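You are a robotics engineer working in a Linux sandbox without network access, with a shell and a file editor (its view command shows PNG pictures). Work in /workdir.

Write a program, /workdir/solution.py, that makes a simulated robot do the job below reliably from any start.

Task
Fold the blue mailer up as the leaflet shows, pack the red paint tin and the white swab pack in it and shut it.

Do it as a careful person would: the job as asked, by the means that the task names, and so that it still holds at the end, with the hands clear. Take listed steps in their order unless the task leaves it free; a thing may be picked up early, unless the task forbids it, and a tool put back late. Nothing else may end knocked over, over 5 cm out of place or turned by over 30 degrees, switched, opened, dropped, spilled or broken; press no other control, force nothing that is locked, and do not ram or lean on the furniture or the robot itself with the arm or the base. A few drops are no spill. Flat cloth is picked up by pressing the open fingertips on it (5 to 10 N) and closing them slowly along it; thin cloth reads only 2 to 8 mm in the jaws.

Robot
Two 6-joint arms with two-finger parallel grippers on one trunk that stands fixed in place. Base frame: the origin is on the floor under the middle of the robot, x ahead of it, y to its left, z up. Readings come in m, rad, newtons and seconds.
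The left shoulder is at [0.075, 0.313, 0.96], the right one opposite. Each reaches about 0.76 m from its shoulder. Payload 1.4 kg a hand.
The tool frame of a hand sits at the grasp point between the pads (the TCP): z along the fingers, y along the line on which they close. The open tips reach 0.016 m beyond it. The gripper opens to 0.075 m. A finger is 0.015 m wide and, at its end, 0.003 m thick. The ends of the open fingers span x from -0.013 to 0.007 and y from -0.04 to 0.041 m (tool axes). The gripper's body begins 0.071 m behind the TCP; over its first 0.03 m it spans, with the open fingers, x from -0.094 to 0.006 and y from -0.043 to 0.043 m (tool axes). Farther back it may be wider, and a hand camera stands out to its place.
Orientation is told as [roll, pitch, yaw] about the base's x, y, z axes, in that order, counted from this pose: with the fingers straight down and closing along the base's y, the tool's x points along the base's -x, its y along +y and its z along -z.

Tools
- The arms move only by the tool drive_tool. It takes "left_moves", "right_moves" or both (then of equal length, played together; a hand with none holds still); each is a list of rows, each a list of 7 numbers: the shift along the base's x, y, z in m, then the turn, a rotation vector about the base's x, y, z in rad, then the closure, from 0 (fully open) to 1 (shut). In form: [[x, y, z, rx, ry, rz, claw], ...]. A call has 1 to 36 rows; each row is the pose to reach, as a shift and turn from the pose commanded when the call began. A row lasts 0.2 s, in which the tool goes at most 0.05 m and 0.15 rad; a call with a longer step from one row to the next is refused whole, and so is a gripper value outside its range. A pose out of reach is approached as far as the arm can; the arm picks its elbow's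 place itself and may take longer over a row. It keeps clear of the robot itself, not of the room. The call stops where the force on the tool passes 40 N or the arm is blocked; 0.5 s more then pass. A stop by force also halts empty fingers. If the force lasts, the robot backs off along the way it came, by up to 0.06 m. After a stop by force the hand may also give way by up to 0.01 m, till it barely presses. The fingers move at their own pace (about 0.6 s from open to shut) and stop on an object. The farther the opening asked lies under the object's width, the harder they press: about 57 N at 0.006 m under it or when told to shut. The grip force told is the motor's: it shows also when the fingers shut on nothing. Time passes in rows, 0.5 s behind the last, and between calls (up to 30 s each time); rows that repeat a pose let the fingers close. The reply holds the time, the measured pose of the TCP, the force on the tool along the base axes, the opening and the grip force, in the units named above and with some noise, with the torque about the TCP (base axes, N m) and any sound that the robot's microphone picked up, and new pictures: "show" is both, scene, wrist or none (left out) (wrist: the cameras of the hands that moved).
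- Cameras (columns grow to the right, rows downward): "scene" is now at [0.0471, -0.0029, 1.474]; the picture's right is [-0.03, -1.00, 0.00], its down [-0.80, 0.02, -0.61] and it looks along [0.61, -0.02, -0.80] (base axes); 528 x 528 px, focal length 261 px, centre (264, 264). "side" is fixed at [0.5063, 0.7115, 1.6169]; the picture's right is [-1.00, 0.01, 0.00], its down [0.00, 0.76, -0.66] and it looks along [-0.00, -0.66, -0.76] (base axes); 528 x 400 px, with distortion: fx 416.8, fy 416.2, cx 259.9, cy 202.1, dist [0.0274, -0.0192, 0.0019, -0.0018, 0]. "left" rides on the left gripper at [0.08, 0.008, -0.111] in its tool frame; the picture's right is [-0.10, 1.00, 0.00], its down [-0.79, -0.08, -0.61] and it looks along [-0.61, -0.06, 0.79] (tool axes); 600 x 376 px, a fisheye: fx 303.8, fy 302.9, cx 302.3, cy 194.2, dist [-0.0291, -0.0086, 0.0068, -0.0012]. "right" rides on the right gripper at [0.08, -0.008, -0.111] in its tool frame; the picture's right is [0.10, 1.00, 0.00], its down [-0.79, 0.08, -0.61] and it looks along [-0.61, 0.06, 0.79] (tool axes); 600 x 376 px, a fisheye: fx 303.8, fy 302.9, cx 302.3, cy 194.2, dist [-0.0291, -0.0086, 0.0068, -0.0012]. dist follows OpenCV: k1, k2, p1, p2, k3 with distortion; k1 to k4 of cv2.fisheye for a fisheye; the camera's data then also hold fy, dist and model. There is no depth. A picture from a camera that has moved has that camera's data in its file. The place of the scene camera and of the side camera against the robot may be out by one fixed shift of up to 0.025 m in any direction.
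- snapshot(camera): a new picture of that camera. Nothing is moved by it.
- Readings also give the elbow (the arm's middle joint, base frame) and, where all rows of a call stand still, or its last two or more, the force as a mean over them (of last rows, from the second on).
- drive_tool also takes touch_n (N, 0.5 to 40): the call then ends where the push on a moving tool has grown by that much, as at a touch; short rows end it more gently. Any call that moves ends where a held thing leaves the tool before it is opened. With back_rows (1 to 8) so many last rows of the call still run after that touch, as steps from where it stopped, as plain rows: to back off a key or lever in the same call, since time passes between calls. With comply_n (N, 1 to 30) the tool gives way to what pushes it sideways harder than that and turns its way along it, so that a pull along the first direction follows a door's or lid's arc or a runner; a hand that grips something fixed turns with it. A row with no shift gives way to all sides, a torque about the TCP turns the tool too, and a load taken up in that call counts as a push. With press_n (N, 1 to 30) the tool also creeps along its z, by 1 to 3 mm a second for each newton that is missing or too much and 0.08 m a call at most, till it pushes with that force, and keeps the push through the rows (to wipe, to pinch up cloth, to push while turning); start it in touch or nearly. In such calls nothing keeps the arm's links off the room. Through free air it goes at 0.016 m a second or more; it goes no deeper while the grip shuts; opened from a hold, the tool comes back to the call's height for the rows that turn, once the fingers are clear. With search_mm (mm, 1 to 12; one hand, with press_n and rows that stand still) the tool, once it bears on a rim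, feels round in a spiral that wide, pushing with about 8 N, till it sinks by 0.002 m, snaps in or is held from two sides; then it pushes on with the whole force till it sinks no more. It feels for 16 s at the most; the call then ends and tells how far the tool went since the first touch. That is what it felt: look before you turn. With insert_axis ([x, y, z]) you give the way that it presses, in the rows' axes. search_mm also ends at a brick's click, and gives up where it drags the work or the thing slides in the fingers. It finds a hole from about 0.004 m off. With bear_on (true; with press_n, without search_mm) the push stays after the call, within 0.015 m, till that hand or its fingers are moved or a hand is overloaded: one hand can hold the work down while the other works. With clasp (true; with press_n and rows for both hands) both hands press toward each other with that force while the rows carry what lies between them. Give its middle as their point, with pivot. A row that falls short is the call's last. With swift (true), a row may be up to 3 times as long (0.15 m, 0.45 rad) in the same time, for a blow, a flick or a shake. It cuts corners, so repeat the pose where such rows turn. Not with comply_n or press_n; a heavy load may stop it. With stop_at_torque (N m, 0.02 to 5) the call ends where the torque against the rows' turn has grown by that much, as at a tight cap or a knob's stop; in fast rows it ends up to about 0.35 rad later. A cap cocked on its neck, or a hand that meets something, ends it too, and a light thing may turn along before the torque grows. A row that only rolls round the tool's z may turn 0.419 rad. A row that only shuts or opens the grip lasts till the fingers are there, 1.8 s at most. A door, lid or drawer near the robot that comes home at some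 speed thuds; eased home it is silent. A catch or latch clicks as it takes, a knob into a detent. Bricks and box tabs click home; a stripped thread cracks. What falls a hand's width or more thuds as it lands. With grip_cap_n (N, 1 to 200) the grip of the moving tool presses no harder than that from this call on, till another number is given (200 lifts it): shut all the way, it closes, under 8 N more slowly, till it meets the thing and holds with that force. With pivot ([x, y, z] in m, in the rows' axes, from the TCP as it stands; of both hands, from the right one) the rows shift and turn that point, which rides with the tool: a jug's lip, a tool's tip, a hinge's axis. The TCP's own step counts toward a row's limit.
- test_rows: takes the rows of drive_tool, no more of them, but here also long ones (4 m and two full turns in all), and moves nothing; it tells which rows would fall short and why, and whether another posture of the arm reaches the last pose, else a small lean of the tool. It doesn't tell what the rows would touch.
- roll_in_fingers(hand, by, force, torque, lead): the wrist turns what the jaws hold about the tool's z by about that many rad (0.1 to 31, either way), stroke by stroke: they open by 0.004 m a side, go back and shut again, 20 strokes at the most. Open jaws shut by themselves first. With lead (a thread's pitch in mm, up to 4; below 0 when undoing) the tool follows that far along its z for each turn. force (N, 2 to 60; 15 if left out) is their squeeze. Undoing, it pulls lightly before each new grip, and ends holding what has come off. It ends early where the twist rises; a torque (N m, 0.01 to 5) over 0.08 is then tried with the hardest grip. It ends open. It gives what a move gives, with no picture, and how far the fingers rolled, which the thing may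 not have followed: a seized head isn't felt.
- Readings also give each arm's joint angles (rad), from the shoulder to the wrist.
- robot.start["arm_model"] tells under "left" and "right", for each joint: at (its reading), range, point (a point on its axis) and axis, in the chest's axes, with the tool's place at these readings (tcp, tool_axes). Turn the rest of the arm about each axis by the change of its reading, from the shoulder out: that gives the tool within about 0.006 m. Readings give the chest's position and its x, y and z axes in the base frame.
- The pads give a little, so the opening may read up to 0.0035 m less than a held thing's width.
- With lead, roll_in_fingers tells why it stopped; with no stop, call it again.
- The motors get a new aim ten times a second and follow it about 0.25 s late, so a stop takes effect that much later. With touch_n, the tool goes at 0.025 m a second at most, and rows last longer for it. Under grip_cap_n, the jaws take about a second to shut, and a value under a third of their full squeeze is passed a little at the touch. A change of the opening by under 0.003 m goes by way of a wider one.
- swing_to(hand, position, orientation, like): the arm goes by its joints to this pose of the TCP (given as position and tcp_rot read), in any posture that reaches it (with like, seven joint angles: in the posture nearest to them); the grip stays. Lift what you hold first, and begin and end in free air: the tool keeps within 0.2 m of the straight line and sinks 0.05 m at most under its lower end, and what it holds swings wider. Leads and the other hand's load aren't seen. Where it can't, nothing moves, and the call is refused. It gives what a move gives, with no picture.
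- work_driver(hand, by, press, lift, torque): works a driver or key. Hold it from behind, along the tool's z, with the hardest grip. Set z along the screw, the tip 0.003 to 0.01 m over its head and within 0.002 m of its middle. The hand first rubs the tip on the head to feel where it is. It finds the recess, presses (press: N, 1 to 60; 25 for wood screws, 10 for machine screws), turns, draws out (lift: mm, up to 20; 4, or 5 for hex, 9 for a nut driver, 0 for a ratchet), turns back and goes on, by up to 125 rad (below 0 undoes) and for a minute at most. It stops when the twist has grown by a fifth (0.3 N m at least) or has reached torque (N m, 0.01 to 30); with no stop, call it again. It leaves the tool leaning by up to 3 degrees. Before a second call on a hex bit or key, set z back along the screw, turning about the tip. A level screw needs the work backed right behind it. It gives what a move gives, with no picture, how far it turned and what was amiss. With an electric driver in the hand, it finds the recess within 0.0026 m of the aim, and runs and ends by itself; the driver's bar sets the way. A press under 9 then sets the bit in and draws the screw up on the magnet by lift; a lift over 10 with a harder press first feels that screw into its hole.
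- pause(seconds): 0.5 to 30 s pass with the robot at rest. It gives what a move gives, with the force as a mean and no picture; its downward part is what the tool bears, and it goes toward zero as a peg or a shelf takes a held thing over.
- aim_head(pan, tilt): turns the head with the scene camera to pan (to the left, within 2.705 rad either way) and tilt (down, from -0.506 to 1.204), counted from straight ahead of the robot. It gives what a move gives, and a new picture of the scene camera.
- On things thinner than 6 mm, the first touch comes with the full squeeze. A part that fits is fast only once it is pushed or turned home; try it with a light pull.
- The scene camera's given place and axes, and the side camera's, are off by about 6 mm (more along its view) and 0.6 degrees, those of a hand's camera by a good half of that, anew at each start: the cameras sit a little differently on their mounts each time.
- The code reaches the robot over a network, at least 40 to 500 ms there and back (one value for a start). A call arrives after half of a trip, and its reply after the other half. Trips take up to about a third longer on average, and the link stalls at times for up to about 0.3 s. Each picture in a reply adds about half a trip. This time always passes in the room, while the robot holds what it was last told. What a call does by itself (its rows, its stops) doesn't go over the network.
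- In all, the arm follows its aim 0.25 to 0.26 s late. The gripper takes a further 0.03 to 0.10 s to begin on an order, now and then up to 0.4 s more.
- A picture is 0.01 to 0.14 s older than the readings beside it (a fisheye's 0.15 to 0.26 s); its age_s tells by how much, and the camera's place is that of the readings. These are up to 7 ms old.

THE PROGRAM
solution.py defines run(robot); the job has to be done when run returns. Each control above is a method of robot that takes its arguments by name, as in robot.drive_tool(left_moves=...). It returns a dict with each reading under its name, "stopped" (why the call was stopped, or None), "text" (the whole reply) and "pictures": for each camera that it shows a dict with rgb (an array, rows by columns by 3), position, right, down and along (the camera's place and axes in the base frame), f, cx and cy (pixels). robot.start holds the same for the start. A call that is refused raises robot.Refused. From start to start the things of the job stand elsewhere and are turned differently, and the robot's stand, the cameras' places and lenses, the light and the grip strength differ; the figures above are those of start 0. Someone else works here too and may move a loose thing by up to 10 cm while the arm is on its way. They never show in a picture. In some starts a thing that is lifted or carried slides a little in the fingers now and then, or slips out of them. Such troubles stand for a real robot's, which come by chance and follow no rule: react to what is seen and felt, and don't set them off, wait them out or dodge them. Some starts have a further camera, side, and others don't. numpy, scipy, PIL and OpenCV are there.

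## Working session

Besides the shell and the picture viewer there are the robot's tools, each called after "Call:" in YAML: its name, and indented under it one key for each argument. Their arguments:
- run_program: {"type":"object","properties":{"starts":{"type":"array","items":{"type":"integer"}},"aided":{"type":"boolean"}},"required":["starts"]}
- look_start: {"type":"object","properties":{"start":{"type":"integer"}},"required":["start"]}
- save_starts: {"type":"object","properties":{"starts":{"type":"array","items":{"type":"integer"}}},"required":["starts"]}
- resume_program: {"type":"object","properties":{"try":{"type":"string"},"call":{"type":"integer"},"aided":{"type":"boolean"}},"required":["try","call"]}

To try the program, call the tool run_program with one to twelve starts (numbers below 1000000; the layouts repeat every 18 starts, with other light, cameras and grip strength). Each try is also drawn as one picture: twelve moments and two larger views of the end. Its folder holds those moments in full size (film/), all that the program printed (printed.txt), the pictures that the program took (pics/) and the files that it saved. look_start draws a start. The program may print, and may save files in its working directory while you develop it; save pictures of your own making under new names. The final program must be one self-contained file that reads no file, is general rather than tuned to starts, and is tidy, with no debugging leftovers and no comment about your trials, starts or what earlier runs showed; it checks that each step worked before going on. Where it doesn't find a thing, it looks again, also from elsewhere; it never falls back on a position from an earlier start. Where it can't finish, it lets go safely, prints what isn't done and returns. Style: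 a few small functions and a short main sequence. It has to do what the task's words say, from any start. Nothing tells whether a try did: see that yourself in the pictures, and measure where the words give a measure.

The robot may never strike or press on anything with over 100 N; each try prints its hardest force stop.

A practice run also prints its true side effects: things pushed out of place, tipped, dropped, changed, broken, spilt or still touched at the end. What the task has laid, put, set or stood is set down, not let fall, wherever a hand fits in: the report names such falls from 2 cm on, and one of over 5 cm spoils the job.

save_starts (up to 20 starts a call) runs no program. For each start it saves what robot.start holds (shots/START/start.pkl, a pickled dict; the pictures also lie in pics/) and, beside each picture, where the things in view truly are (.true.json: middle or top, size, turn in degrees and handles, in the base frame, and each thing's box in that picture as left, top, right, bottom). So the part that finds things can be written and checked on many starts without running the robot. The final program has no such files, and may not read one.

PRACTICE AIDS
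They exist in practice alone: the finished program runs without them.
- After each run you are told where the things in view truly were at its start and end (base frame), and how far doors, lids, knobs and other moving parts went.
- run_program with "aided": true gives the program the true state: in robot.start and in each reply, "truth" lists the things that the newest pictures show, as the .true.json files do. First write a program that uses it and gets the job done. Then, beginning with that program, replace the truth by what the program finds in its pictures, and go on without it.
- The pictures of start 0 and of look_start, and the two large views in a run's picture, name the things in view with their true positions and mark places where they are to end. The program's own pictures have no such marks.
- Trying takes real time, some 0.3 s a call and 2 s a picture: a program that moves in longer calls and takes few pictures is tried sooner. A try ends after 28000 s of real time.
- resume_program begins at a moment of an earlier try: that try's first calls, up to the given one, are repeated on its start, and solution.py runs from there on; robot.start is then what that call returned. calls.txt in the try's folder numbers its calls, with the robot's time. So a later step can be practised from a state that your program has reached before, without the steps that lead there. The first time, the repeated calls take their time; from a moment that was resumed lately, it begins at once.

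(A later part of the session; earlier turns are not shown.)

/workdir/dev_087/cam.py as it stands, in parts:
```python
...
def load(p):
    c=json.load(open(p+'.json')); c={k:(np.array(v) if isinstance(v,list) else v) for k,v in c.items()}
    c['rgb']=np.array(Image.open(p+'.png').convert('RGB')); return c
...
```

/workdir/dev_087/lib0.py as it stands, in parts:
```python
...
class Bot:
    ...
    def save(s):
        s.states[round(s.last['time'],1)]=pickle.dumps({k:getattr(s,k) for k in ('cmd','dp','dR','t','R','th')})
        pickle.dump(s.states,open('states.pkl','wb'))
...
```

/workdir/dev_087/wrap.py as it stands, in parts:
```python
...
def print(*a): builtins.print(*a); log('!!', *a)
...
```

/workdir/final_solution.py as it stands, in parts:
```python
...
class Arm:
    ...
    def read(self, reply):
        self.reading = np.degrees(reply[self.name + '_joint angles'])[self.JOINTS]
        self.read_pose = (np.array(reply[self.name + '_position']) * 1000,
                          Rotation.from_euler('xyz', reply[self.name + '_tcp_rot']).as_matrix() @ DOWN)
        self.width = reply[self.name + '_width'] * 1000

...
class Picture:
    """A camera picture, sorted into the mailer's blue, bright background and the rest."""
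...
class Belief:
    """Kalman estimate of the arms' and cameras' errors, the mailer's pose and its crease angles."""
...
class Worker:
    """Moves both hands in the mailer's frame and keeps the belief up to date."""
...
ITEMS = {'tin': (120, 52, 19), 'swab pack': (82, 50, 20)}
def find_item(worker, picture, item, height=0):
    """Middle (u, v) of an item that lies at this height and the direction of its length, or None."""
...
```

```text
truly, at the start (base frame, m): blue mailer middle [0.309, 0.053, 0.741], turned -67.0 degrees; red paint tin middle [0.378, 0.376, 0.749], turned 141.0 degrees; blue mailer inside top [0.313, 0.054, 0.743], turned -67.0 degrees; white swab pack middle [0.307, -0.279, 0.75], turned 136.0 degrees; blue mailer right outer wall middle [0.361, -0.068, 0.741], turned to -0.0 degrees (shut 90.0, open 0.0); blue mailer right front ear middle [0.274, -0.094, 0.741], turned to -0.0 degrees (shut 90.0, open 0.0); blue mailer right wall top middle [0.375, -0.1, 0.741], turned to 0.0 degrees (shut 90.0, open 0.0); blue mailer right inner wall middle [0.389, -0.133, 0.741], turned to 0.0 degrees (shut 90.0, open 0.0); blue mailer left back ear middle [0.344, 0.2, 0.741], turned to 0.0 degrees (shut 90.0, open 0.0); blue mailer right back ear middle [0.44, -0.023, 0.741], turned to 0.0 degrees (shut 90.0, open 0.0); blue mailer left wall top middle [0.243, 0.206, 0.741], turned to 0.0 degrees (shut 90.0, open 0.0); blue mailer left outer wall middle [0.257, 0.173, 0.741], turned to -0.0 degrees (shut 90.0, open 0.0); blue mailer left inner wall middle [0.229, 0.238, 0.741], turned to 0.0 degrees (shut 90.0, open 0.0); blue mailer front wall middle [0.225, 0.017, 0.741], turned to 0.0 degrees (shut 90.0, open 0.0); blue mailer left lid wing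 middle [0.432, 0.227, 0.741], turned to 0.0 degrees (shut 90.0, open 0.0); blue mailer back wall middle [0.393, 0.089, 0.741], turned to -0.0 degrees (shut 90.0, open 0.0)
truly, at the end (base frame, m): blue mailer middle [0.35, -0.001, 0.741], turned -91.0 degrees; red paint tin middle [0.349, 0.004, 0.752], turned 89.0 degrees; white swab pack middle [0.35, -0.009, 0.772], turned -91.0 degrees; blue mailer left wall top middle [0.352, 0.094, 0.807], turned to 86.3 degrees (shut 90.0, open 0.0); blue mailer left back ear middle [0.387, 0.093, 0.774], turned to 89.5 degrees (shut 90.0, open 0.0); blue mailer right back ear middle [0.383, -0.097, 0.774], turned to 89.5 degrees (shut 90.0, open 0.0); blue mailer right wall top middle [0.348, -0.096, 0.807], turned to 86.9 degrees (shut 90.0, open 0.0); blue mailer left outer wall middle [0.352, 0.097, 0.774], turned to 89.5 degrees (shut 90.0, open 0.0); blue mailer right outer wall middle [0.348, -0.1, 0.774], turned to 89.5 degrees (shut 90.0, open 0.0); blue mailer left lid wing middle [0.358, 0.086, 0.78], turned to 89.6 degrees (shut 90.0, open 0.0); blue mailer right lid wing middle [0.355, -0.089, 0.78], turned to 89.1 degrees (shut 90.0, open 0.0); blue mailer left inner wall middle [0.352, 0.09, 0.775], turned to 93.0 degrees (shut 90.0, open 0.0); blue mailer right inner wall middle [0.348, -0.093, 0.775], turned to 92.5 degrees (shut 90.0, open 0.0); blue mailer left front ear middle [0.316, 0.095, 0.775], turned to 89.5 degrees (shut 90.0, open 0.0); blue mailer right front ear middle [0.312, -0.095, 0.775], turned to 89.5 degrees (shut 90.0, open 0.0); blue mailer back wall middle [0.411, -0.002, 0.774], turned to 86.0 degrees (shut 90.0, open 0.0)
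truly, parts that move: blue mailer right outer wall turns from 90 (shut) to 0 (open) degrees: -0 at the start, -0 to 90.5 on the way, 89.5 at the end; blue mailer right front ear turns from 90 (shut) to 0 (open) degrees: -0 at the start, -0 to 170.5 on the way, 89.5 at the end; blue mailer right wall top turns from 90 (shut) to 0 (open) degrees: 0 at the start, 0 to 89.9 on the way, 86.9 at the end; blue mailer right inner wall turns from 90 (shut) to 0 (open) degrees: 0 at the start, 0 to 111.1 on the way, 92.5 at the end; blue mailer left back ear turns from 90 (shut) to 0 (open) degrees: 0 at the start, -5 to 172 on the way, 89.5 at the end; blue mailer right back ear turns from 90 (shut) to 0 (open) degrees: 0 at the start, -4.1 to 171.9 on the way, 89.5 at the end; blue mailer left wall top turns from 90 (shut) to 0 (open) degrees: 0 at the start, 0 to 89.7 on the way, 86.3 at the end; blue mailer left outer wall turns from 90 (shut) to 0 (open) degrees: -0 at the start, -0.1 to 90.4 on the way, 89.5 at the end

start 37: the program ran to its end; ended at 569 s after 290 calls; force stops 1, the hardest at 40 N; side effects: none; picture: runs/087_start37/film.png
truly, at the start (base frame, m): blue mailer middle [0.432, -0.026, 0.741], turned -100.0 degrees; red paint tin middle [0.636, 0.208, 0.749], turned -156.0 degrees; blue mailer inside top [0.436, -0.026, 0.743], turned -100.0 degrees; white swab pack middle [0.397, -0.401, 0.75], turned -31.0 degrees; blue mailer right front ear middle [0.322, -0.129, 0.741], turned to -0.0 degrees (shut 90.0, open 0.0); blue mailer right wall top middle [0.402, -0.19, 0.741], turned to 0.0 degrees (shut 90.0, open 0.0); blue mailer right outer wall middle [0.409, -0.154, 0.741], turned to -0.0 degrees (shut 90.0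, open 0.0); blue mailer right inner wall middle [0.396, -0.224, 0.741], turned to 0.0 degrees (shut 90.0, open 0.0); blue mailer front wall middle [0.342, -0.009, 0.741], turned to 0.0 degrees (shut 90.0, open 0.0); blue mailer right back ear middle [0.499, -0.161, 0.741], turned to 0.0 degrees (shut 90.0, open 0.0); blue mailer back wall middle [0.522, -0.042, 0.741], turned to -0.0 degrees (shut 90.0, open 0.0); blue mailer left inner wall middle [0.468, 0.173, 0.741], turned to 0.0 degrees (shut 90.0, open 0.0); blue mailer left front ear middle [0.365, 0.11, 0.741], turned to -0.0 degrees (shut 90.0, open 0.0); blue mailer left wall top middle [0.461, 0.139, 0.741], turned to 0.0 degrees (shut 90.0, open 0.0); blue mailer right lid wing middle [0.591, -0.167, 0.741], turned to 0.0 degrees (shut 90.0, open 0.0); blue mailer left outer wall middle [0.455, 0.103, 0.741], turned to -0.0 degrees (shut 90.0, open 0.0)
truly, at the end (base frame, m): blue mailer middle [0.34, -0.005, 0.741], turned -95.0 degrees; red paint tin middle [0.34, 0.001, 0.752], turned 85.0 degrees; blue mailer inside top [0.344, -0.005, 0.743], turned -95.0 degrees; white swab pack middle [0.34, -0.013, 0.772], turned 85.0 degrees; blue mailer left wall top middle [0.348, 0.09, 0.807], turned to 86.7 degrees (shut 90.0, open 0.0); blue mailer left back ear middle [0.383, 0.087, 0.774], turned to 89.5 degrees (shut 90.0, open 0.0); blue mailer right back ear middle [0.367, -0.103, 0.774], turned to 89.5 degrees (shut 90.0, open 0.0); blue mailer right wall top middle [0.332, -0.1, 0.807], turned to 87.8 degrees (shut 90.0, open 0.0); blue mailer left outer wall middle [0.349, 0.093, 0.774], turned to 89.5 degrees (shut 90.0, open 0.0); blue mailer left lid wing middle [0.354, 0.081, 0.78], turned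 to 89.1 degrees (shut 90.0, open 0.0); blue mailer left inner wall middle [0.348, 0.086, 0.775], turned to 92.6 degrees (shut 90.0, open 0.0); blue mailer right outer wall middle [0.332, -0.103, 0.774], turned to 89.5 degrees (shut 90.0, open 0.0); blue mailer right lid wing middle [0.339, -0.093, 0.78], turned to 89.1 degrees (shut 90.0, open 0.0); blue mailer right inner wall middle [0.333, -0.096, 0.775], turned to 91.5 degrees (shut 90.0, open 0.0); blue mailer left front ear middle [0.312, 0.093, 0.775], turned to 89.5 degrees (shut 90.0, open 0.0); blue mailer right front ear middle [0.296, -0.097, 0.775], turned to 89.5 degrees (shut 90.0, open 0.0)
truly, parts that move: blue mailer right front ear turns from 90 (shut) to 0 (open) degrees: -0 at the start, -0 to 168.1 on the way, 89.5 at the end; blue mailer right wall top turns from 90 (shut) to 0 (open) degrees: 0 at the start, 0 to 90.1 on the way, 87.8 at the end; blue mailer right outer wall turns from 90 (shut) to 0 (open) degrees: -0 at the start, -0 to 90.5 on the way, 89.5 at the end; blue mailer right inner wall turns from 90 (shut) to 0 (open) degrees: 0 at the start, 0 to 110.5 on the way, 91.5 at the end; blue mailer front wall turns from 90 (shut) to 0 (open) degrees: 0 at the start, 0 to 89.7 on the way, 84 at the end; blue mailer right back ear turns from 90 (shut) to 0 (open) degrees: 0 at the start, -4 to 171.9 on the way, 89.5 at the end; blue mailer back wall turns from 90 (shut) to 0 (open) degrees: -0 at the start, -0 to 139 on the way, 86.1 at the end; blue mailer left inner wall turns from 90 (shut) to 0 (open) degrees: 0 at the start, 0 to 110.7 on the way, 92.6 at the end

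start 39: the program ran to its end; ended at 587 s after 297 calls; force stops 0; side effects: none; picture: runs/087_start39/film.png
truly, at the start (base frame, m): blue mailer middle [0.437, 0.057, 0.741], turned -86.0 degrees; red paint tin middle [0.528, 0.406, 0.749], turned 172.0 degrees; blue mailer inside top [0.441, 0.057, 0.743], turned -86.0 degrees; white swab pack middle [0.572, -0.282, 0.75], turned 108.0 degrees; blue mailer left front ear middle [0.338, 0.171, 0.741], turned to -0.0 degrees (shut 90.0, open 0.0); blue mailer left outer wall middle [0.427, 0.187, 0.741], turned to -0.0 degrees (shut 90.0, open 0.0); blue mailer left wall top middle [0.424, 0.223, 0.741], turned to 0.0 degrees (shut 90.0, open 0.0); blue mailer left inner wall middle [0.422, 0.258, 0.741], turned to 0.0 degrees (shut 90.0, open 0.0); blue mailer front wall middle [0.346, 0.05, 0.741], turned to 0.0 degrees (shut 90.0, open 0.0); blue mailer left back ear middle [0.518, 0.184, 0.741], turned to 0.0 degrees (shut 90.0, open 0.0); blue mailer back wall middle [0.528, 0.063, 0.741], turned to -0.0 degrees (shut 90.0, open 0.0); blue mailer right front ear middle [0.356, -0.071, 0.741], turned to -0.0 degrees (shut 90.0, open 0.0); blue mailer left lid wing middle [0.61, 0.181, 0.741], turned to 0.0 degrees (shut 90.0, open 0.0); blue mailer right outer wall middle [0.447, -0.074, 0.741], turned to -0.0 degrees (shut 90.0, open 0.0); blue mailer lid middle [0.618, 0.07, 0.741], turned to -0.0 degrees (shut 90.0, open 0.0); blue mailer right back ear middle [0.536, -0.058, 0.741], turned to 0.0 degrees (shut 90.0, open 0.0)
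truly, at the end (base frame, m): blue mailer middle [0.358, -0.003, 0.741], turned -98.0 degrees; red paint tin middle [0.358, 0.0, 0.752], turned 80.0 degrees; blue mailer inside top [0.362, -0.004, 0.743], turned -98.0 degrees; white swab pack middle [0.357, -0.01, 0.772], turned -99.0 degrees; blue mailer left wall top middle [0.372, 0.091, 0.807], turned to 86.1 degrees (shut 90.0, open 0.0); blue mailer left back ear middle [0.406, 0.086, 0.775], turned to 89.5 degrees (shut 90.0, open 0.0); blue mailer right back ear middle [0.379, -0.103, 0.775], turned to 89.5 degrees (shut 90.0, open 0.0); blue mailer right wall top middle [0.344, -0.098, 0.807], turned to 86.5 degrees (shut 90.0, open 0.0); blue mailer left outer wall middle [0.372, 0.094, 0.774], turned to 89.5 degrees (shut 90.0, open 0.0); blue mailer left lid wing middle [0.377, 0.082, 0.78], turned to 89.1 degrees (shut 90.0, open 0.0); blue mailer left inner wall middle [0.371, 0.087, 0.775], turned to 93.3 degrees (shut 90.0, open 0.0); blue mailer right lid wing middle [0.352, -0.091, 0.78], turned to 89.1 degrees (shut 90.0, open 0.0); blue mailer right outer wall middle [0.344, -0.101, 0.774], turned to 89.5 degrees (shut 90.0, open 0.0); blue mailer right inner wall middle [0.345, -0.094, 0.775], turned to 92.8 degrees (shut 90.0, open 0.0); blue mailer left front ear middle [0.336, 0.096, 0.775], turned to 89.5 degrees (shut 90.0, open 0.0); blue mailer right front ear middle [0.309, -0.092, 0.775], turned to 89.5 degrees (shut 90.0, open 0.0)
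truly, parts that move: blue mailer left front ear turns from 90 (shut) to 0 (open) degrees: -0 at the start, -0 to 167.1 on the way, 89.5 at the end; blue mailer left outer wall turns from 90 (shut) to 0 (open) degrees: -0 at the start, -0.1 to 90.4 on the way, 89.5 at the end; blue mailer left wall top turns from 90 (shut) to 0 (open) degrees: 0 at the start, 0 to 91.6 on the way, 86.1 at the end; blue mailer left inner wall turns from 90 (shut) to 0 (open) degrees: 0 at the start, 0 to 110.4 on the way, 93.3 at the end; blue mailer front wall turns from 90 (shut) to 0 (open) degrees: 0 at the start, 0 to 88 on the way, 83.9 at the end; blue mailer left back ear turns from 90 (shut) to 0 (open) degrees: 0 at the start, -4.8 to 172 on the way, 89.5 at the end; blue mailer back wall turns from 90 (shut) to 0 (open) degrees: -0 at the start, -0.1 to 139.1 on the way, 85.6 at the end; blue mailer right front ear turns from 90 (shut) to 0 (open) degrees: -0 at the start, -0 to 165.4 on the way, 89.5 at the end

start 53: the program ran to its end; ended at 598 s after 276 calls; force stops 0; side effects: none; picture: runs/087_start53/film.png
truly, at the start (base frame, m): blue mailer middle [0.404, -0.054, 0.741], turned -72.0 degrees; red paint tin middle [0.49, 0.293, 0.749], turned 42.0 degrees; blue mailer inside top [0.408, -0.052, 0.743], turned -72.0 degrees; white swab pack middle [0.534, -0.421, 0.75], turned 75.0 degrees; blue mailer front wall middle [0.317, -0.082, 0.741], turned to 0.0 degrees (shut 90.0, open 0.0); blue mailer right front ear middle [0.356, -0.197, 0.741], turned to -0.0 degrees (shut 90.0, open 0.0); blue mailer left front ear middle [0.281, 0.034, 0.741], turned to -0.0 degrees (shut 90.0, open 0.0); blue mailer left inner wall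 middle [0.341, 0.138, 0.741], turned to 0.0 degrees (shut 90.0, open 0.0); blue mailer left wall top middle [0.352, 0.105, 0.741], turned to 0.0 degrees (shut 90.0, open 0.0); blue mailer left outer wall middle [0.363, 0.071, 0.741], turned to -0.0 degrees (shut 90.0, open 0.0); blue mailer right outer wall middle [0.445, -0.178, 0.741], turned to -0.0 degrees (shut 90.0, open 0.0); blue mailer right wall top middle [0.456, -0.212, 0.741], turned to 0.0 degrees (shut 90.0, open 0.0); blue mailer right inner wall middle [0.467, -0.246, 0.741], turned to 0.0 degrees (shut 90.0, open 0.0); blue mailer left back ear middle [0.452, 0.09, 0.741], turned to 0.0 degrees (shut 90.0, open 0.0); blue mailer back wall middle [0.491, -0.025, 0.741], turned to -0.0 degrees (shut 90.0, open 0.0); blue mailer right back ear middle [0.527, -0.141, 0.741], turned to 0.0 degrees (shut 90.0, open 0.0)
truly, at the end (base frame, m): blue mailer middle [0.368, -0.014, 0.741], turned -95.0 degrees; red paint tin middle [0.37, -0.006, 0.752], turned -97.0 degrees; blue mailer inside top [0.372, -0.014, 0.743], turned -95.0 degrees; white swab pack middle [0.368, -0.02, 0.772], turned 84.0 degrees; blue mailer left wall top middle [0.376, 0.081, 0.807], turned to 86.9 degrees (shut 90.0, open 0.0); blue mailer right wall top middle [0.359, -0.109, 0.807], turned to 88.0 degrees (shut 90.0, open 0.0); blue mailer right back ear middle [0.394, -0.112, 0.775], turned to 89.5 degrees (shut 90.0, open 0.0); blue mailer left back ear middle [0.412, 0.078, 0.775], turned to 89.5 degrees (shut 90.0, open 0.0); blue mailer left outer wall middle [0.377, 0.084, 0.774], turned to 89.5 degrees (shut 90.0, open 0.0); blue mailer left lid wing middle [0.383, 0.072, 0.78], turned to 89.1 degrees (shut 90.0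, open 0.0); blue mailer right outer wall middle [0.359, -0.112, 0.774], turned to 89.5 degrees (shut 90.0, open 0.0); blue mailer right lid wing middle [0.367, -0.102, 0.78], turned to 89.1 degrees (shut 90.0, open 0.0); blue mailer left inner wall middle [0.376, 0.077, 0.775], turned to 92.5 degrees (shut 90.0, open 0.0); blue mailer right inner wall middle [0.359, -0.105, 0.775], turned to 91.3 degrees (shut 90.0, open 0.0); blue mailer left front ear middle [0.34, 0.084, 0.775], turned to 89.5 degrees (shut 90.0, open 0.0); blue mailer right front ear middle [0.323, -0.105, 0.775], turned to 89.5 degrees (shut 90.0, open 0.0)
truly, parts that move: blue mailer front wall turns from 90 (shut) to 0 (open) degrees: 0 at the start, 0 to 88.7 on the way, 84 at the end; blue mailer right front ear turns from 90 (shut) to 0 (open) degrees: -0 at the start, -0 to 167.5 on the way, 89.5 at the end; blue mailer left front ear turns from 90 (shut) to 0 (open) degrees: -0 at the start, -0 to 165.9 on the way, 89.5 at the end; blue mailer left inner wall turns from 90 (shut) to 0 (open) degrees: 0 at the start, 0 to 106.2 on the way, 92.5 at the end; blue mailer left wall top turns from 90 (shut) to 0 (open) degrees: 0 at the start, 0 to 92.1 on the way, 86.9 at the end; blue mailer left outer wall turns from 90 (shut) to 0 (open) degrees: -0 at the start, -0.1 to 90.4 on the way, 89.5 at the end; blue mailer right outer wall turns from 90 (shut) to 0 (open) degrees: -0 at the start, -0 to 90.4 on the way, 89.5 at the end; blue mailer right wall top turns from 90 (shut) to 0 (open) degrees: 0 at the start, 0 to 90.9 on the way, 88 at the end
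```

```bash
cd /workdir; for d in runs/087_*; do echo "== $d $(tail -1 $d/calls.txt)"; grep -E '^!!|>> stopped|out of reach' $d/out.txt | cut -c1-130 | head -8; grep LOOK $d/out.txt | tail -1; done
```

```text
== runs/087_start37 290 569.4 s snapshot
   >> stopped in row 7 (left hand): the force on the tool passed its limit at 40 N (the readings are from after the stop); the []
LOOK 569 lrs True 95,98,89 at 342,-6,-95 back=87 lid=91 tuck=71 lw=87
== runs/087_start39 297 587.2 s snapshot
LOOK 587 lrs True 96,98,89 at 355,-4,-98 back=86 lid=92 tuck=73
== runs/087_start47 283 623.5 s snapshot
LOOK 622 lrs True 96,98,93 at 343,-6,-92 back=86 lid=114 tuck=83
== runs/087_start52 305 645.2 s snapshot
LOOK 645 lrs True 95,98,87 at 326,-59,-92 back=85 lid=93 tuck=78
== runs/087_start53 276 597.4 s snapshot
LOOK 596 lrs True 97,98,85 at 363,-15,-95 back=85 lid=92 tuck=79
== runs/087_start58 277 545.7 s snapshot
LOOK 545 lrs True 94,98,84 at 344,-57,-95 back=87 lid=91 tuck=67
== runs/087_start61 284 681.3 s snapshot
LOOK 680 lrs True 96,98,86 at 345,-12,-94 back=87 lid=91 tuck=65
== runs/087_start62 276 652.4 s snapshot
LOOK 651 lrs True 96,98,85 at 344,1,-91 back=87 lid=91 tuck=64
== runs/087_start69 292 651.0 s snapshot
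   >> stopped in row 14 (right hand): the force on the tool passed its limit at 41 N (the readings are from after the stop); t ['h
LOOK 650 lrs True 97,99,91 at 338,-10,-96 back=91 lid=107 tuck=74
== runs/087_start74 30 39.6 s drive_tool
!! Not done: the tin is not to be seen
LOOK 16 lr True 99,99 at 444,66,-72 
== runs/087_start77 321 615.8 s snapshot
   >> stopped in row 7 (left hand): the held thing left the tool; the commanded pose is now the measured one []
!! Not yet: the tin is not laid aside
   >> stopped in row 19 (left hand): the held thing left the tool; the commanded pose is now the measured one []
!! Not yet: the tin is not packed
LOOK 615 lrs True 95,99,93 at 349,-69,-102 lid=89
== runs/087_start81 97 162.0 s drive_tool
!! Not done: the mailer does not slide into place
LOOK 144 lrs True 99,99,95 at 268,1,-90 
```

```bash
cd /workdir; grep -v '^t=' runs/087_start81/out.txt | cut -c1-140 | tail -22; echo; grep -v '^t=' runs/087_start74/out.txt | cut -c1-140 | tail -14; ls runs/087_start74/pics | tail -12; for d in runs/087_*; do echo -n "$d clicks: "; grep -o click $d/out.txt | wc -l; done; grep -B8 -A12 'passed its limit' runs/087_start69/out.txt | cut -c1-230; ls runs/087_start69/film
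python3 - <<'E'
from PIL import Image,ImageDraw
import glob
S=[77,58,61,47,52,62,37,39,53,69]
im=Image.new('RGB',(5*400,2*2*250),'white')
for i,s in enumerate(S):
    for j,c in enumerate(('left','right')):
        f=sorted(glob.glob(f'/workdir/runs/087_start{s}/pics/*_{c}.png'))[-1]
        p=Image.open(f).resize((400,250)); ImageDraw.Draw(p).text((4,4),f'{s} {c}',fill='red'); im.paste(p,(i%5*400,(i//5*2+j)*250))
im.save('/workdir/pics/ends.png')
E
```

```text
LOOK 4 lr True 99,99 at 277,11,-127 
LOOK 9 lr True 98,99 at 278,27,-127 
LOOK 14 lr True 99,99 at 279,27,-127 
LOOK 18 lr True 100,99 at 275,27,-127 
== park left tin
ITEM tin scene -338,81,62
ITEM tin left -339,84,61
== park right swab pack
ITEM swab pack scene 269,-30,105
ITEM swab pack right 271,-35,104
LOOK 61 lrs True 99,99,95 at 278,30,-127 
== raise_back_wall
== raise_wing
LOOK 75 lrs True 99,99,95 at 274,3,-93 
LOOK 92 rs True 99,95 at 268,-26,-95 rw=49
LOOK 102 lrs True 98,99,95 at 270,-2,-90 
LOOK 113 lrs True 98,99,95 at 269,1,-90 
LOOK 123 lrs True 98,99,95 at 269,1,-90 
LOOK 134 lrs True 98,99,95 at 270,1,-90 
LOOK 144 lrs True 99,99,95 at 268,1,-90 
!! Not done: the mailer does not slide into place

LOOK 5 lr True 99,98 at 441,70,-72 
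LOOK 9 lr True 100,99 at 445,67,-72 
LOOK 14 lr True 99,99 at 446,69,-72 
LOOK 16 lr True 99,99 at 444,66,-72 
== park left tin
ITEM tin scene None
ITEM tin scene None
ITEM tin left None
ITEM tin scene None
ITEM tin left None
ITEM tin scene None
ITEM tin left None
!! Not done: the tin is not to be seen
019_scene.json
019_scene.png
020_left.json
020_left.png
022_scene.json
022_scene.png
023_left.json
023_left.png
025_scene.json
025_scene.png
026_left.json
026_left.png
runs/087_start37 clicks: 4
runs/087_start39 clicks: 4
runs/087_start47 clicks: 4
runs/087_start52 clicks: 4
runs/087_start53 clicks: 4
runs/087_start58 clicks: 4
runs/087_start61 clicks: 4
runs/087_start62 clicks: 4
runs/087_start69 clicks: 4
runs/087_start74 clicks: 0
runs/087_start77 clicks: 4
runs/087_start81 clicks: 0
t=419.9/1030 work<turn_top R 64,-5,65 e -4,-5,-1 F -0,4,-5 w66.0 L -65,-62,43 e -0,1,-0 F -2,1,-10 w2.4
t=420.9/1032 work<turn_over R 65,-6,64 e -3,-6,-3 F 1,4,-5 w66.0 L -64,-63,43 e -0,0,-0 F 0,1,-10 w2.4
t=422.9/1037 work<lock_side R 63,-3,47 e 1,4,1 F 0,3,-3 w44.5 L -64,-63,43 e 0,1,0 F -1,3,-10 w2.4
t=426.1/1046 work<lock_side R 85,-31,67 e -1,-5,-1 F 0,2,-8 w28.2 L -64,-62,43 e 0,1,0 F -0,2,-9 w2.7
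t=428.8/1053 work<bear_on_side R 93,-30,68 e -1,-4,-2 F 2,-0,0 w8.5 L -64,-60,43 e -0,0,-0 F 3,2,-11 w2.7
t=429.9/1055 work<bear_on_side R 92,-30,69 e -1,-4,-1 F -1,0,1 w12.2 L -64,-60,43 e -0,0,-0 F 3,4,-10 w2.7
t=431.3/1058 work<bear_on_side R 94,-29,69 e -1,-3,-1 F 2,-1,-0 w8.8 L -64,-60,43 e -0,0,-0 F 2,3,-10 w2.7
t=434.8/1066 work<bear_on_side R 95,38,24 e 0,0,0 F 2,-1,-1 w8.8 L -64,-58,43 e 0,0,0 F -1,-0,1 w2.7
   >> stopped in row 14 (right hand): the force on the tool passed its limit at 41 N (the readings are from after the stop); t ['heard: click, click']
t=439.4/1075 work<lock_side R 209,-8,104 e 4,-8,-6 F 1,1,2 w0.0 L -63,-63,44 e 1,1,0 F -0,-1,-10 w2.7
LOOK 439 rs True 95,89 at 379,-53,-86 rw=1
== make_room
LOOK 439 rs True 97,89 at 379,-52,-86 rw=-1
t=444.7/1089 carry<make_room L -61,-66,43 e 3,-2,-0 F -1,2,-9 w2.4
t=446.3/1091 release_front<make_room L -64,-65,43 e 0,-1,-0 F 2,2,1 w2.4
t=447.5/1093 release_front<make_room L -64,-66,43 e 1,-2,-0 F 2,2,-1 w29.6
t=451.0/1095 go<release_front L -207,-3,107 e -2,-3,-3 F 0,1,-1 w0.0
LOOK 451 lrs True 97,97,94 at 374,-14,-91 front=89 rw=0
t=455.0/1103 make_room<attempt R 276,12,117 e 6,-8,-8 F -0,3,1 w75.1 L -270,17,122 e 0,-3,-3 F -0,0,0 w75.1
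== pack left tin 3
ITEM tin scene -270,31,90
00_0s.png
01_41s.png
02_96s.png
03_157s.png
04_213s.png
05_362s.png
06_387s.png
07_455s.png
08_488s.png
09_528s.png
10_646s.png
11_651s.png
```

View /workdir/pics/ends.png

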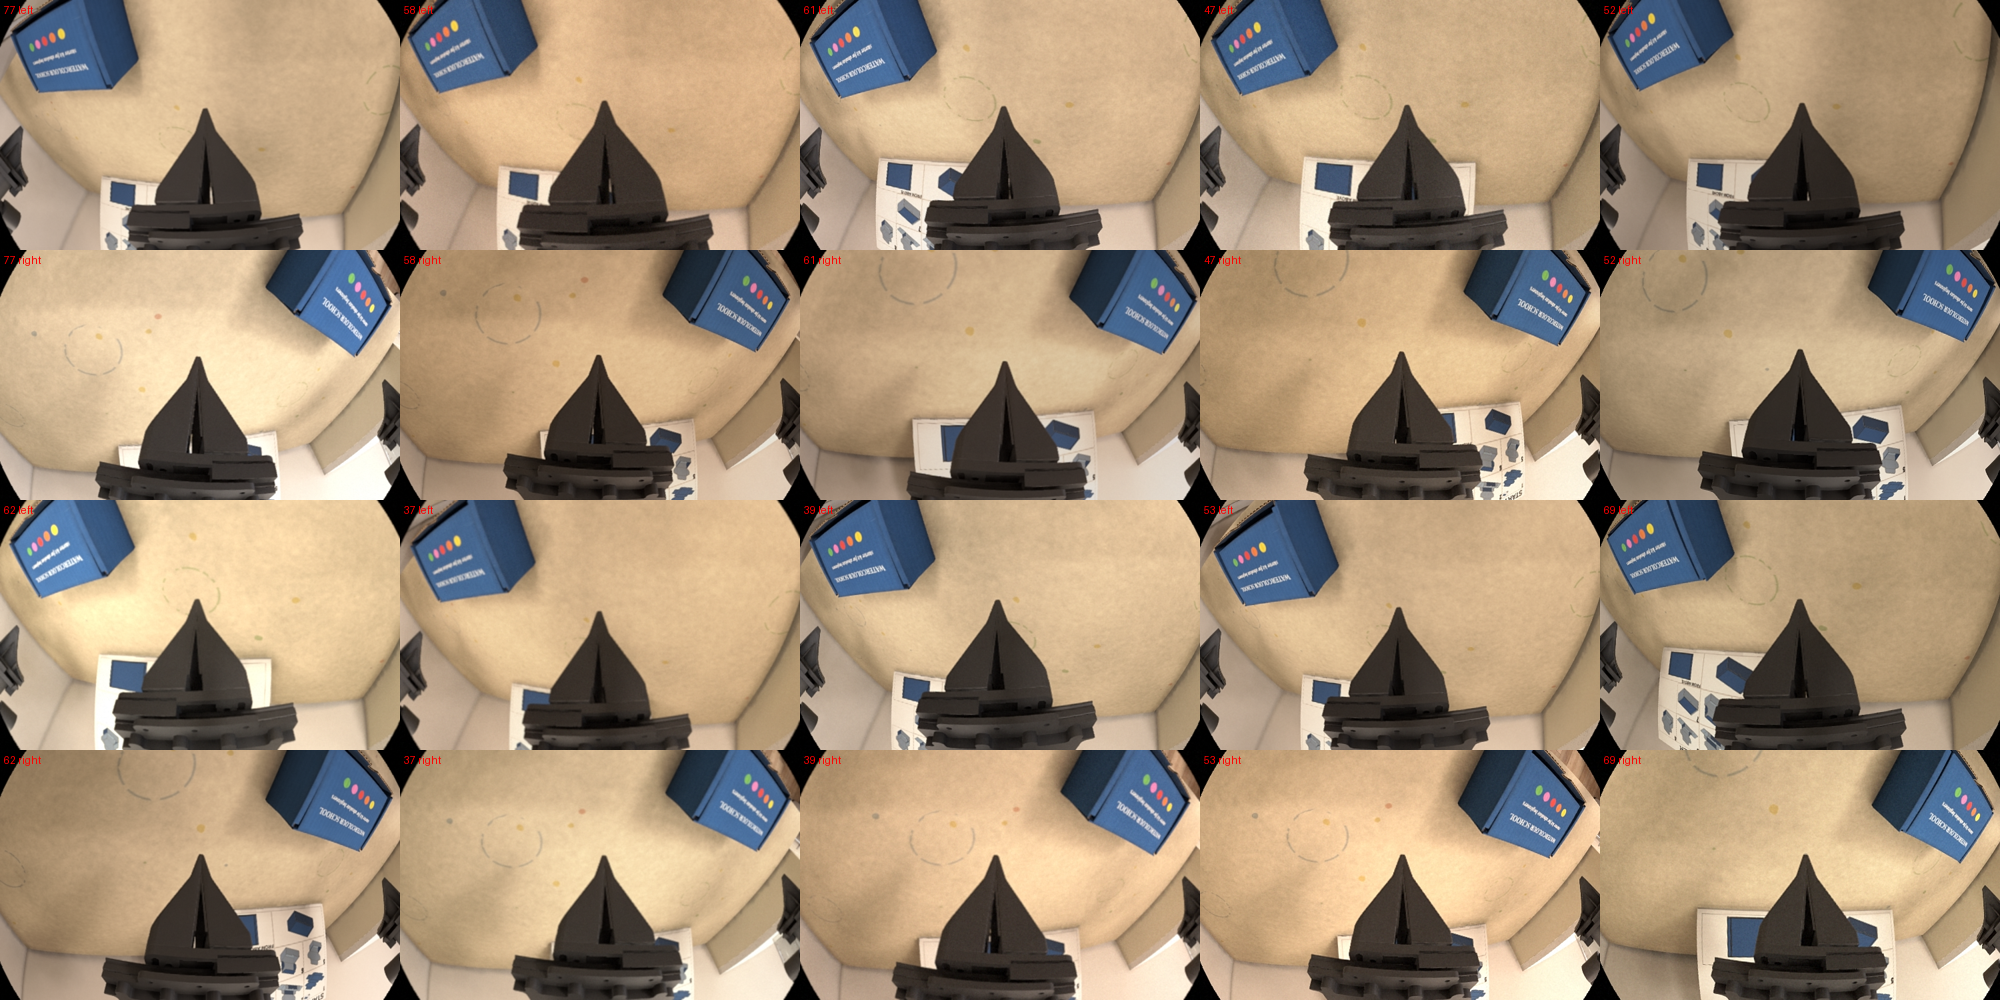

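```bash
cd /workdir; python3 - <<'E'
from PIL import Image
import glob
d='/workdir/runs/087_start74/pics/'; print(sorted(x.split('/')[-1] for x in glob.glob(d+'*.png')))
im=Image.new('RGB',(528+1200,752),'white'); im.paste(Image.open(sorted(glob.glob(d+'*scene.png'))[-4]),(0,0))
for i,f in enumerate(sorted(glob.glob(d+'*left.png'))[-3:]): im.paste(Image.open(f),(528+i%2*600,i//2*376))
im.save('/workdir/pics/a.png')
E
```

```text
['000_left.png', '000_right.png', '000_scene.png', '000_side.png', '001_scene.png', '005_left.png', '006_right.png', '008_left.png', '009_right.png', '012_left.png', '013_right.png', '015_left.png', '016_right.png', '017_scene.png', '019_scene.png', '020_left.png', '022_scene.png', '023_left.png', '025_scene.png', '026_left.png']
```

View /workdir/pics/a.png

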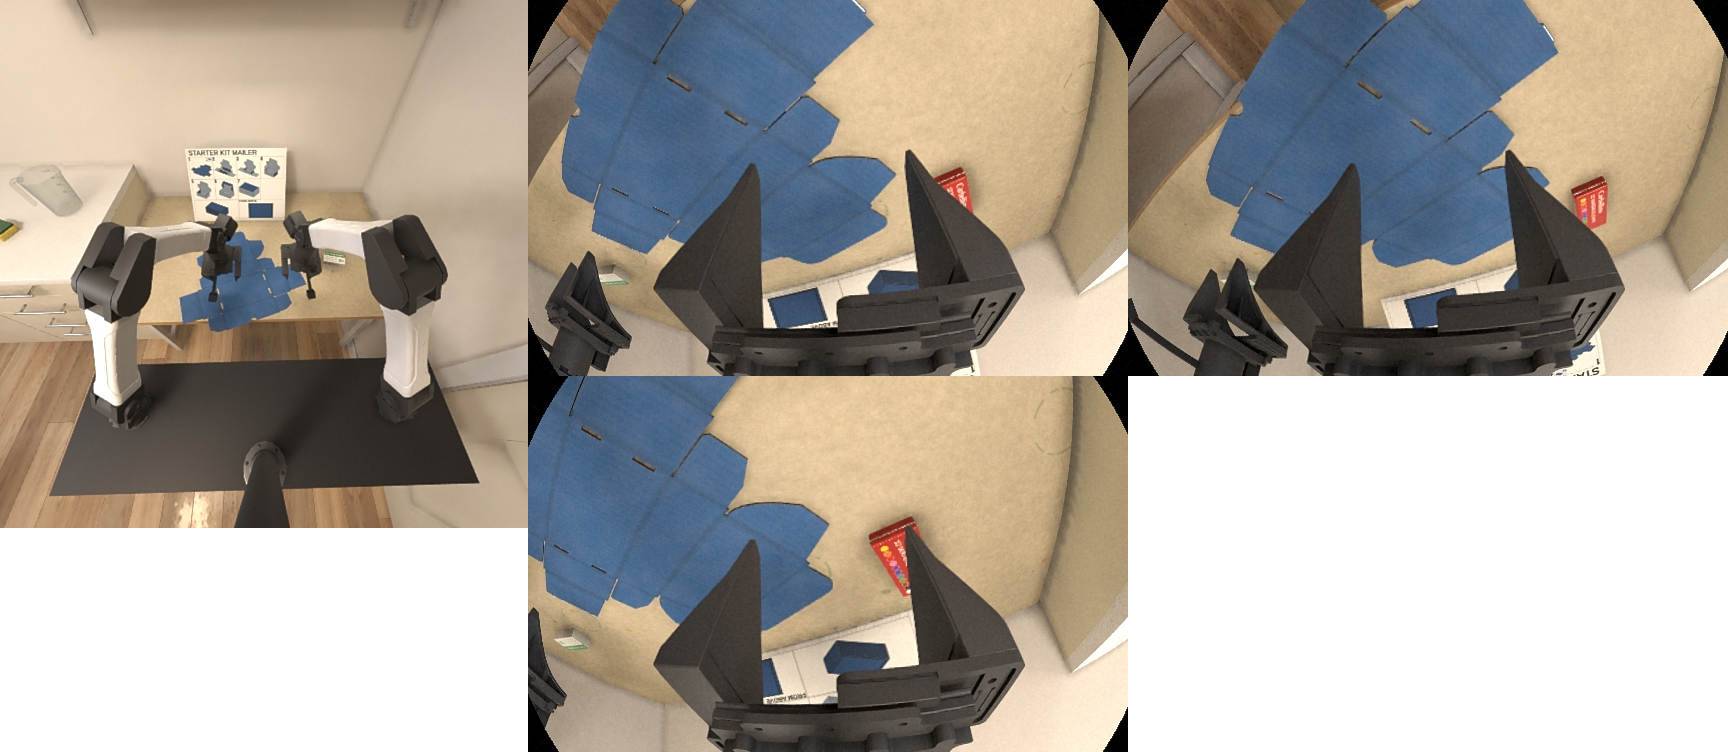

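```bash
cd /workdir; cat > /tmp/f.py <<'E'
import pickle,json,glob,sys
from PIL import Image
exec(open('/workdir/final_solution.py').read())
class R: start=pickle.load(open('/workdir/shots/2/start.pkl','rb'))
w=Worker(R); w.belief.mean[Belief.POSE]=444,66,738,-72; w.place=(374,0)
d='/workdir/runs/087_start74/pics/'; im=Image.new('RGB',(5*400,440),'white')
for i,f in enumerate(sorted(glob.glob(d+'*scene.png'))[1:]):
    j=json.load(open(f[:-3]+'json')); j['rgb']=np.array(Image.open(f).convert('RGB'))
    print(f[-13:],[find_item(w,Picture('scene',j),it) for it in ITEMS])
    im.paste(Image.open(f).crop((60,140,260,360)).resize((400,440)),(400*i,0))
im.save('/workdir/pics/a.png')
E
python3 /tmp/f.py; for d in runs/08[1-7]_*; do grep -c 'ITEM.*None' $d/out.txt; done | sort | uniq -c
```

```text
001_scene.png [(np.float64(-320.68389892578125), np.float64(307.60107421875), 93.69138598442078), (np.float64(298.70599365234375), np.float64(193.82354736328125), 165.96376037597656)]
017_scene.png [None, None]
019_scene.png [None, None]
022_scene.png [None, None]
025_scene.png [None, None]
     54 0
      3 1
      1 3
      1 4
      1 6
      1 7
      1 8
```

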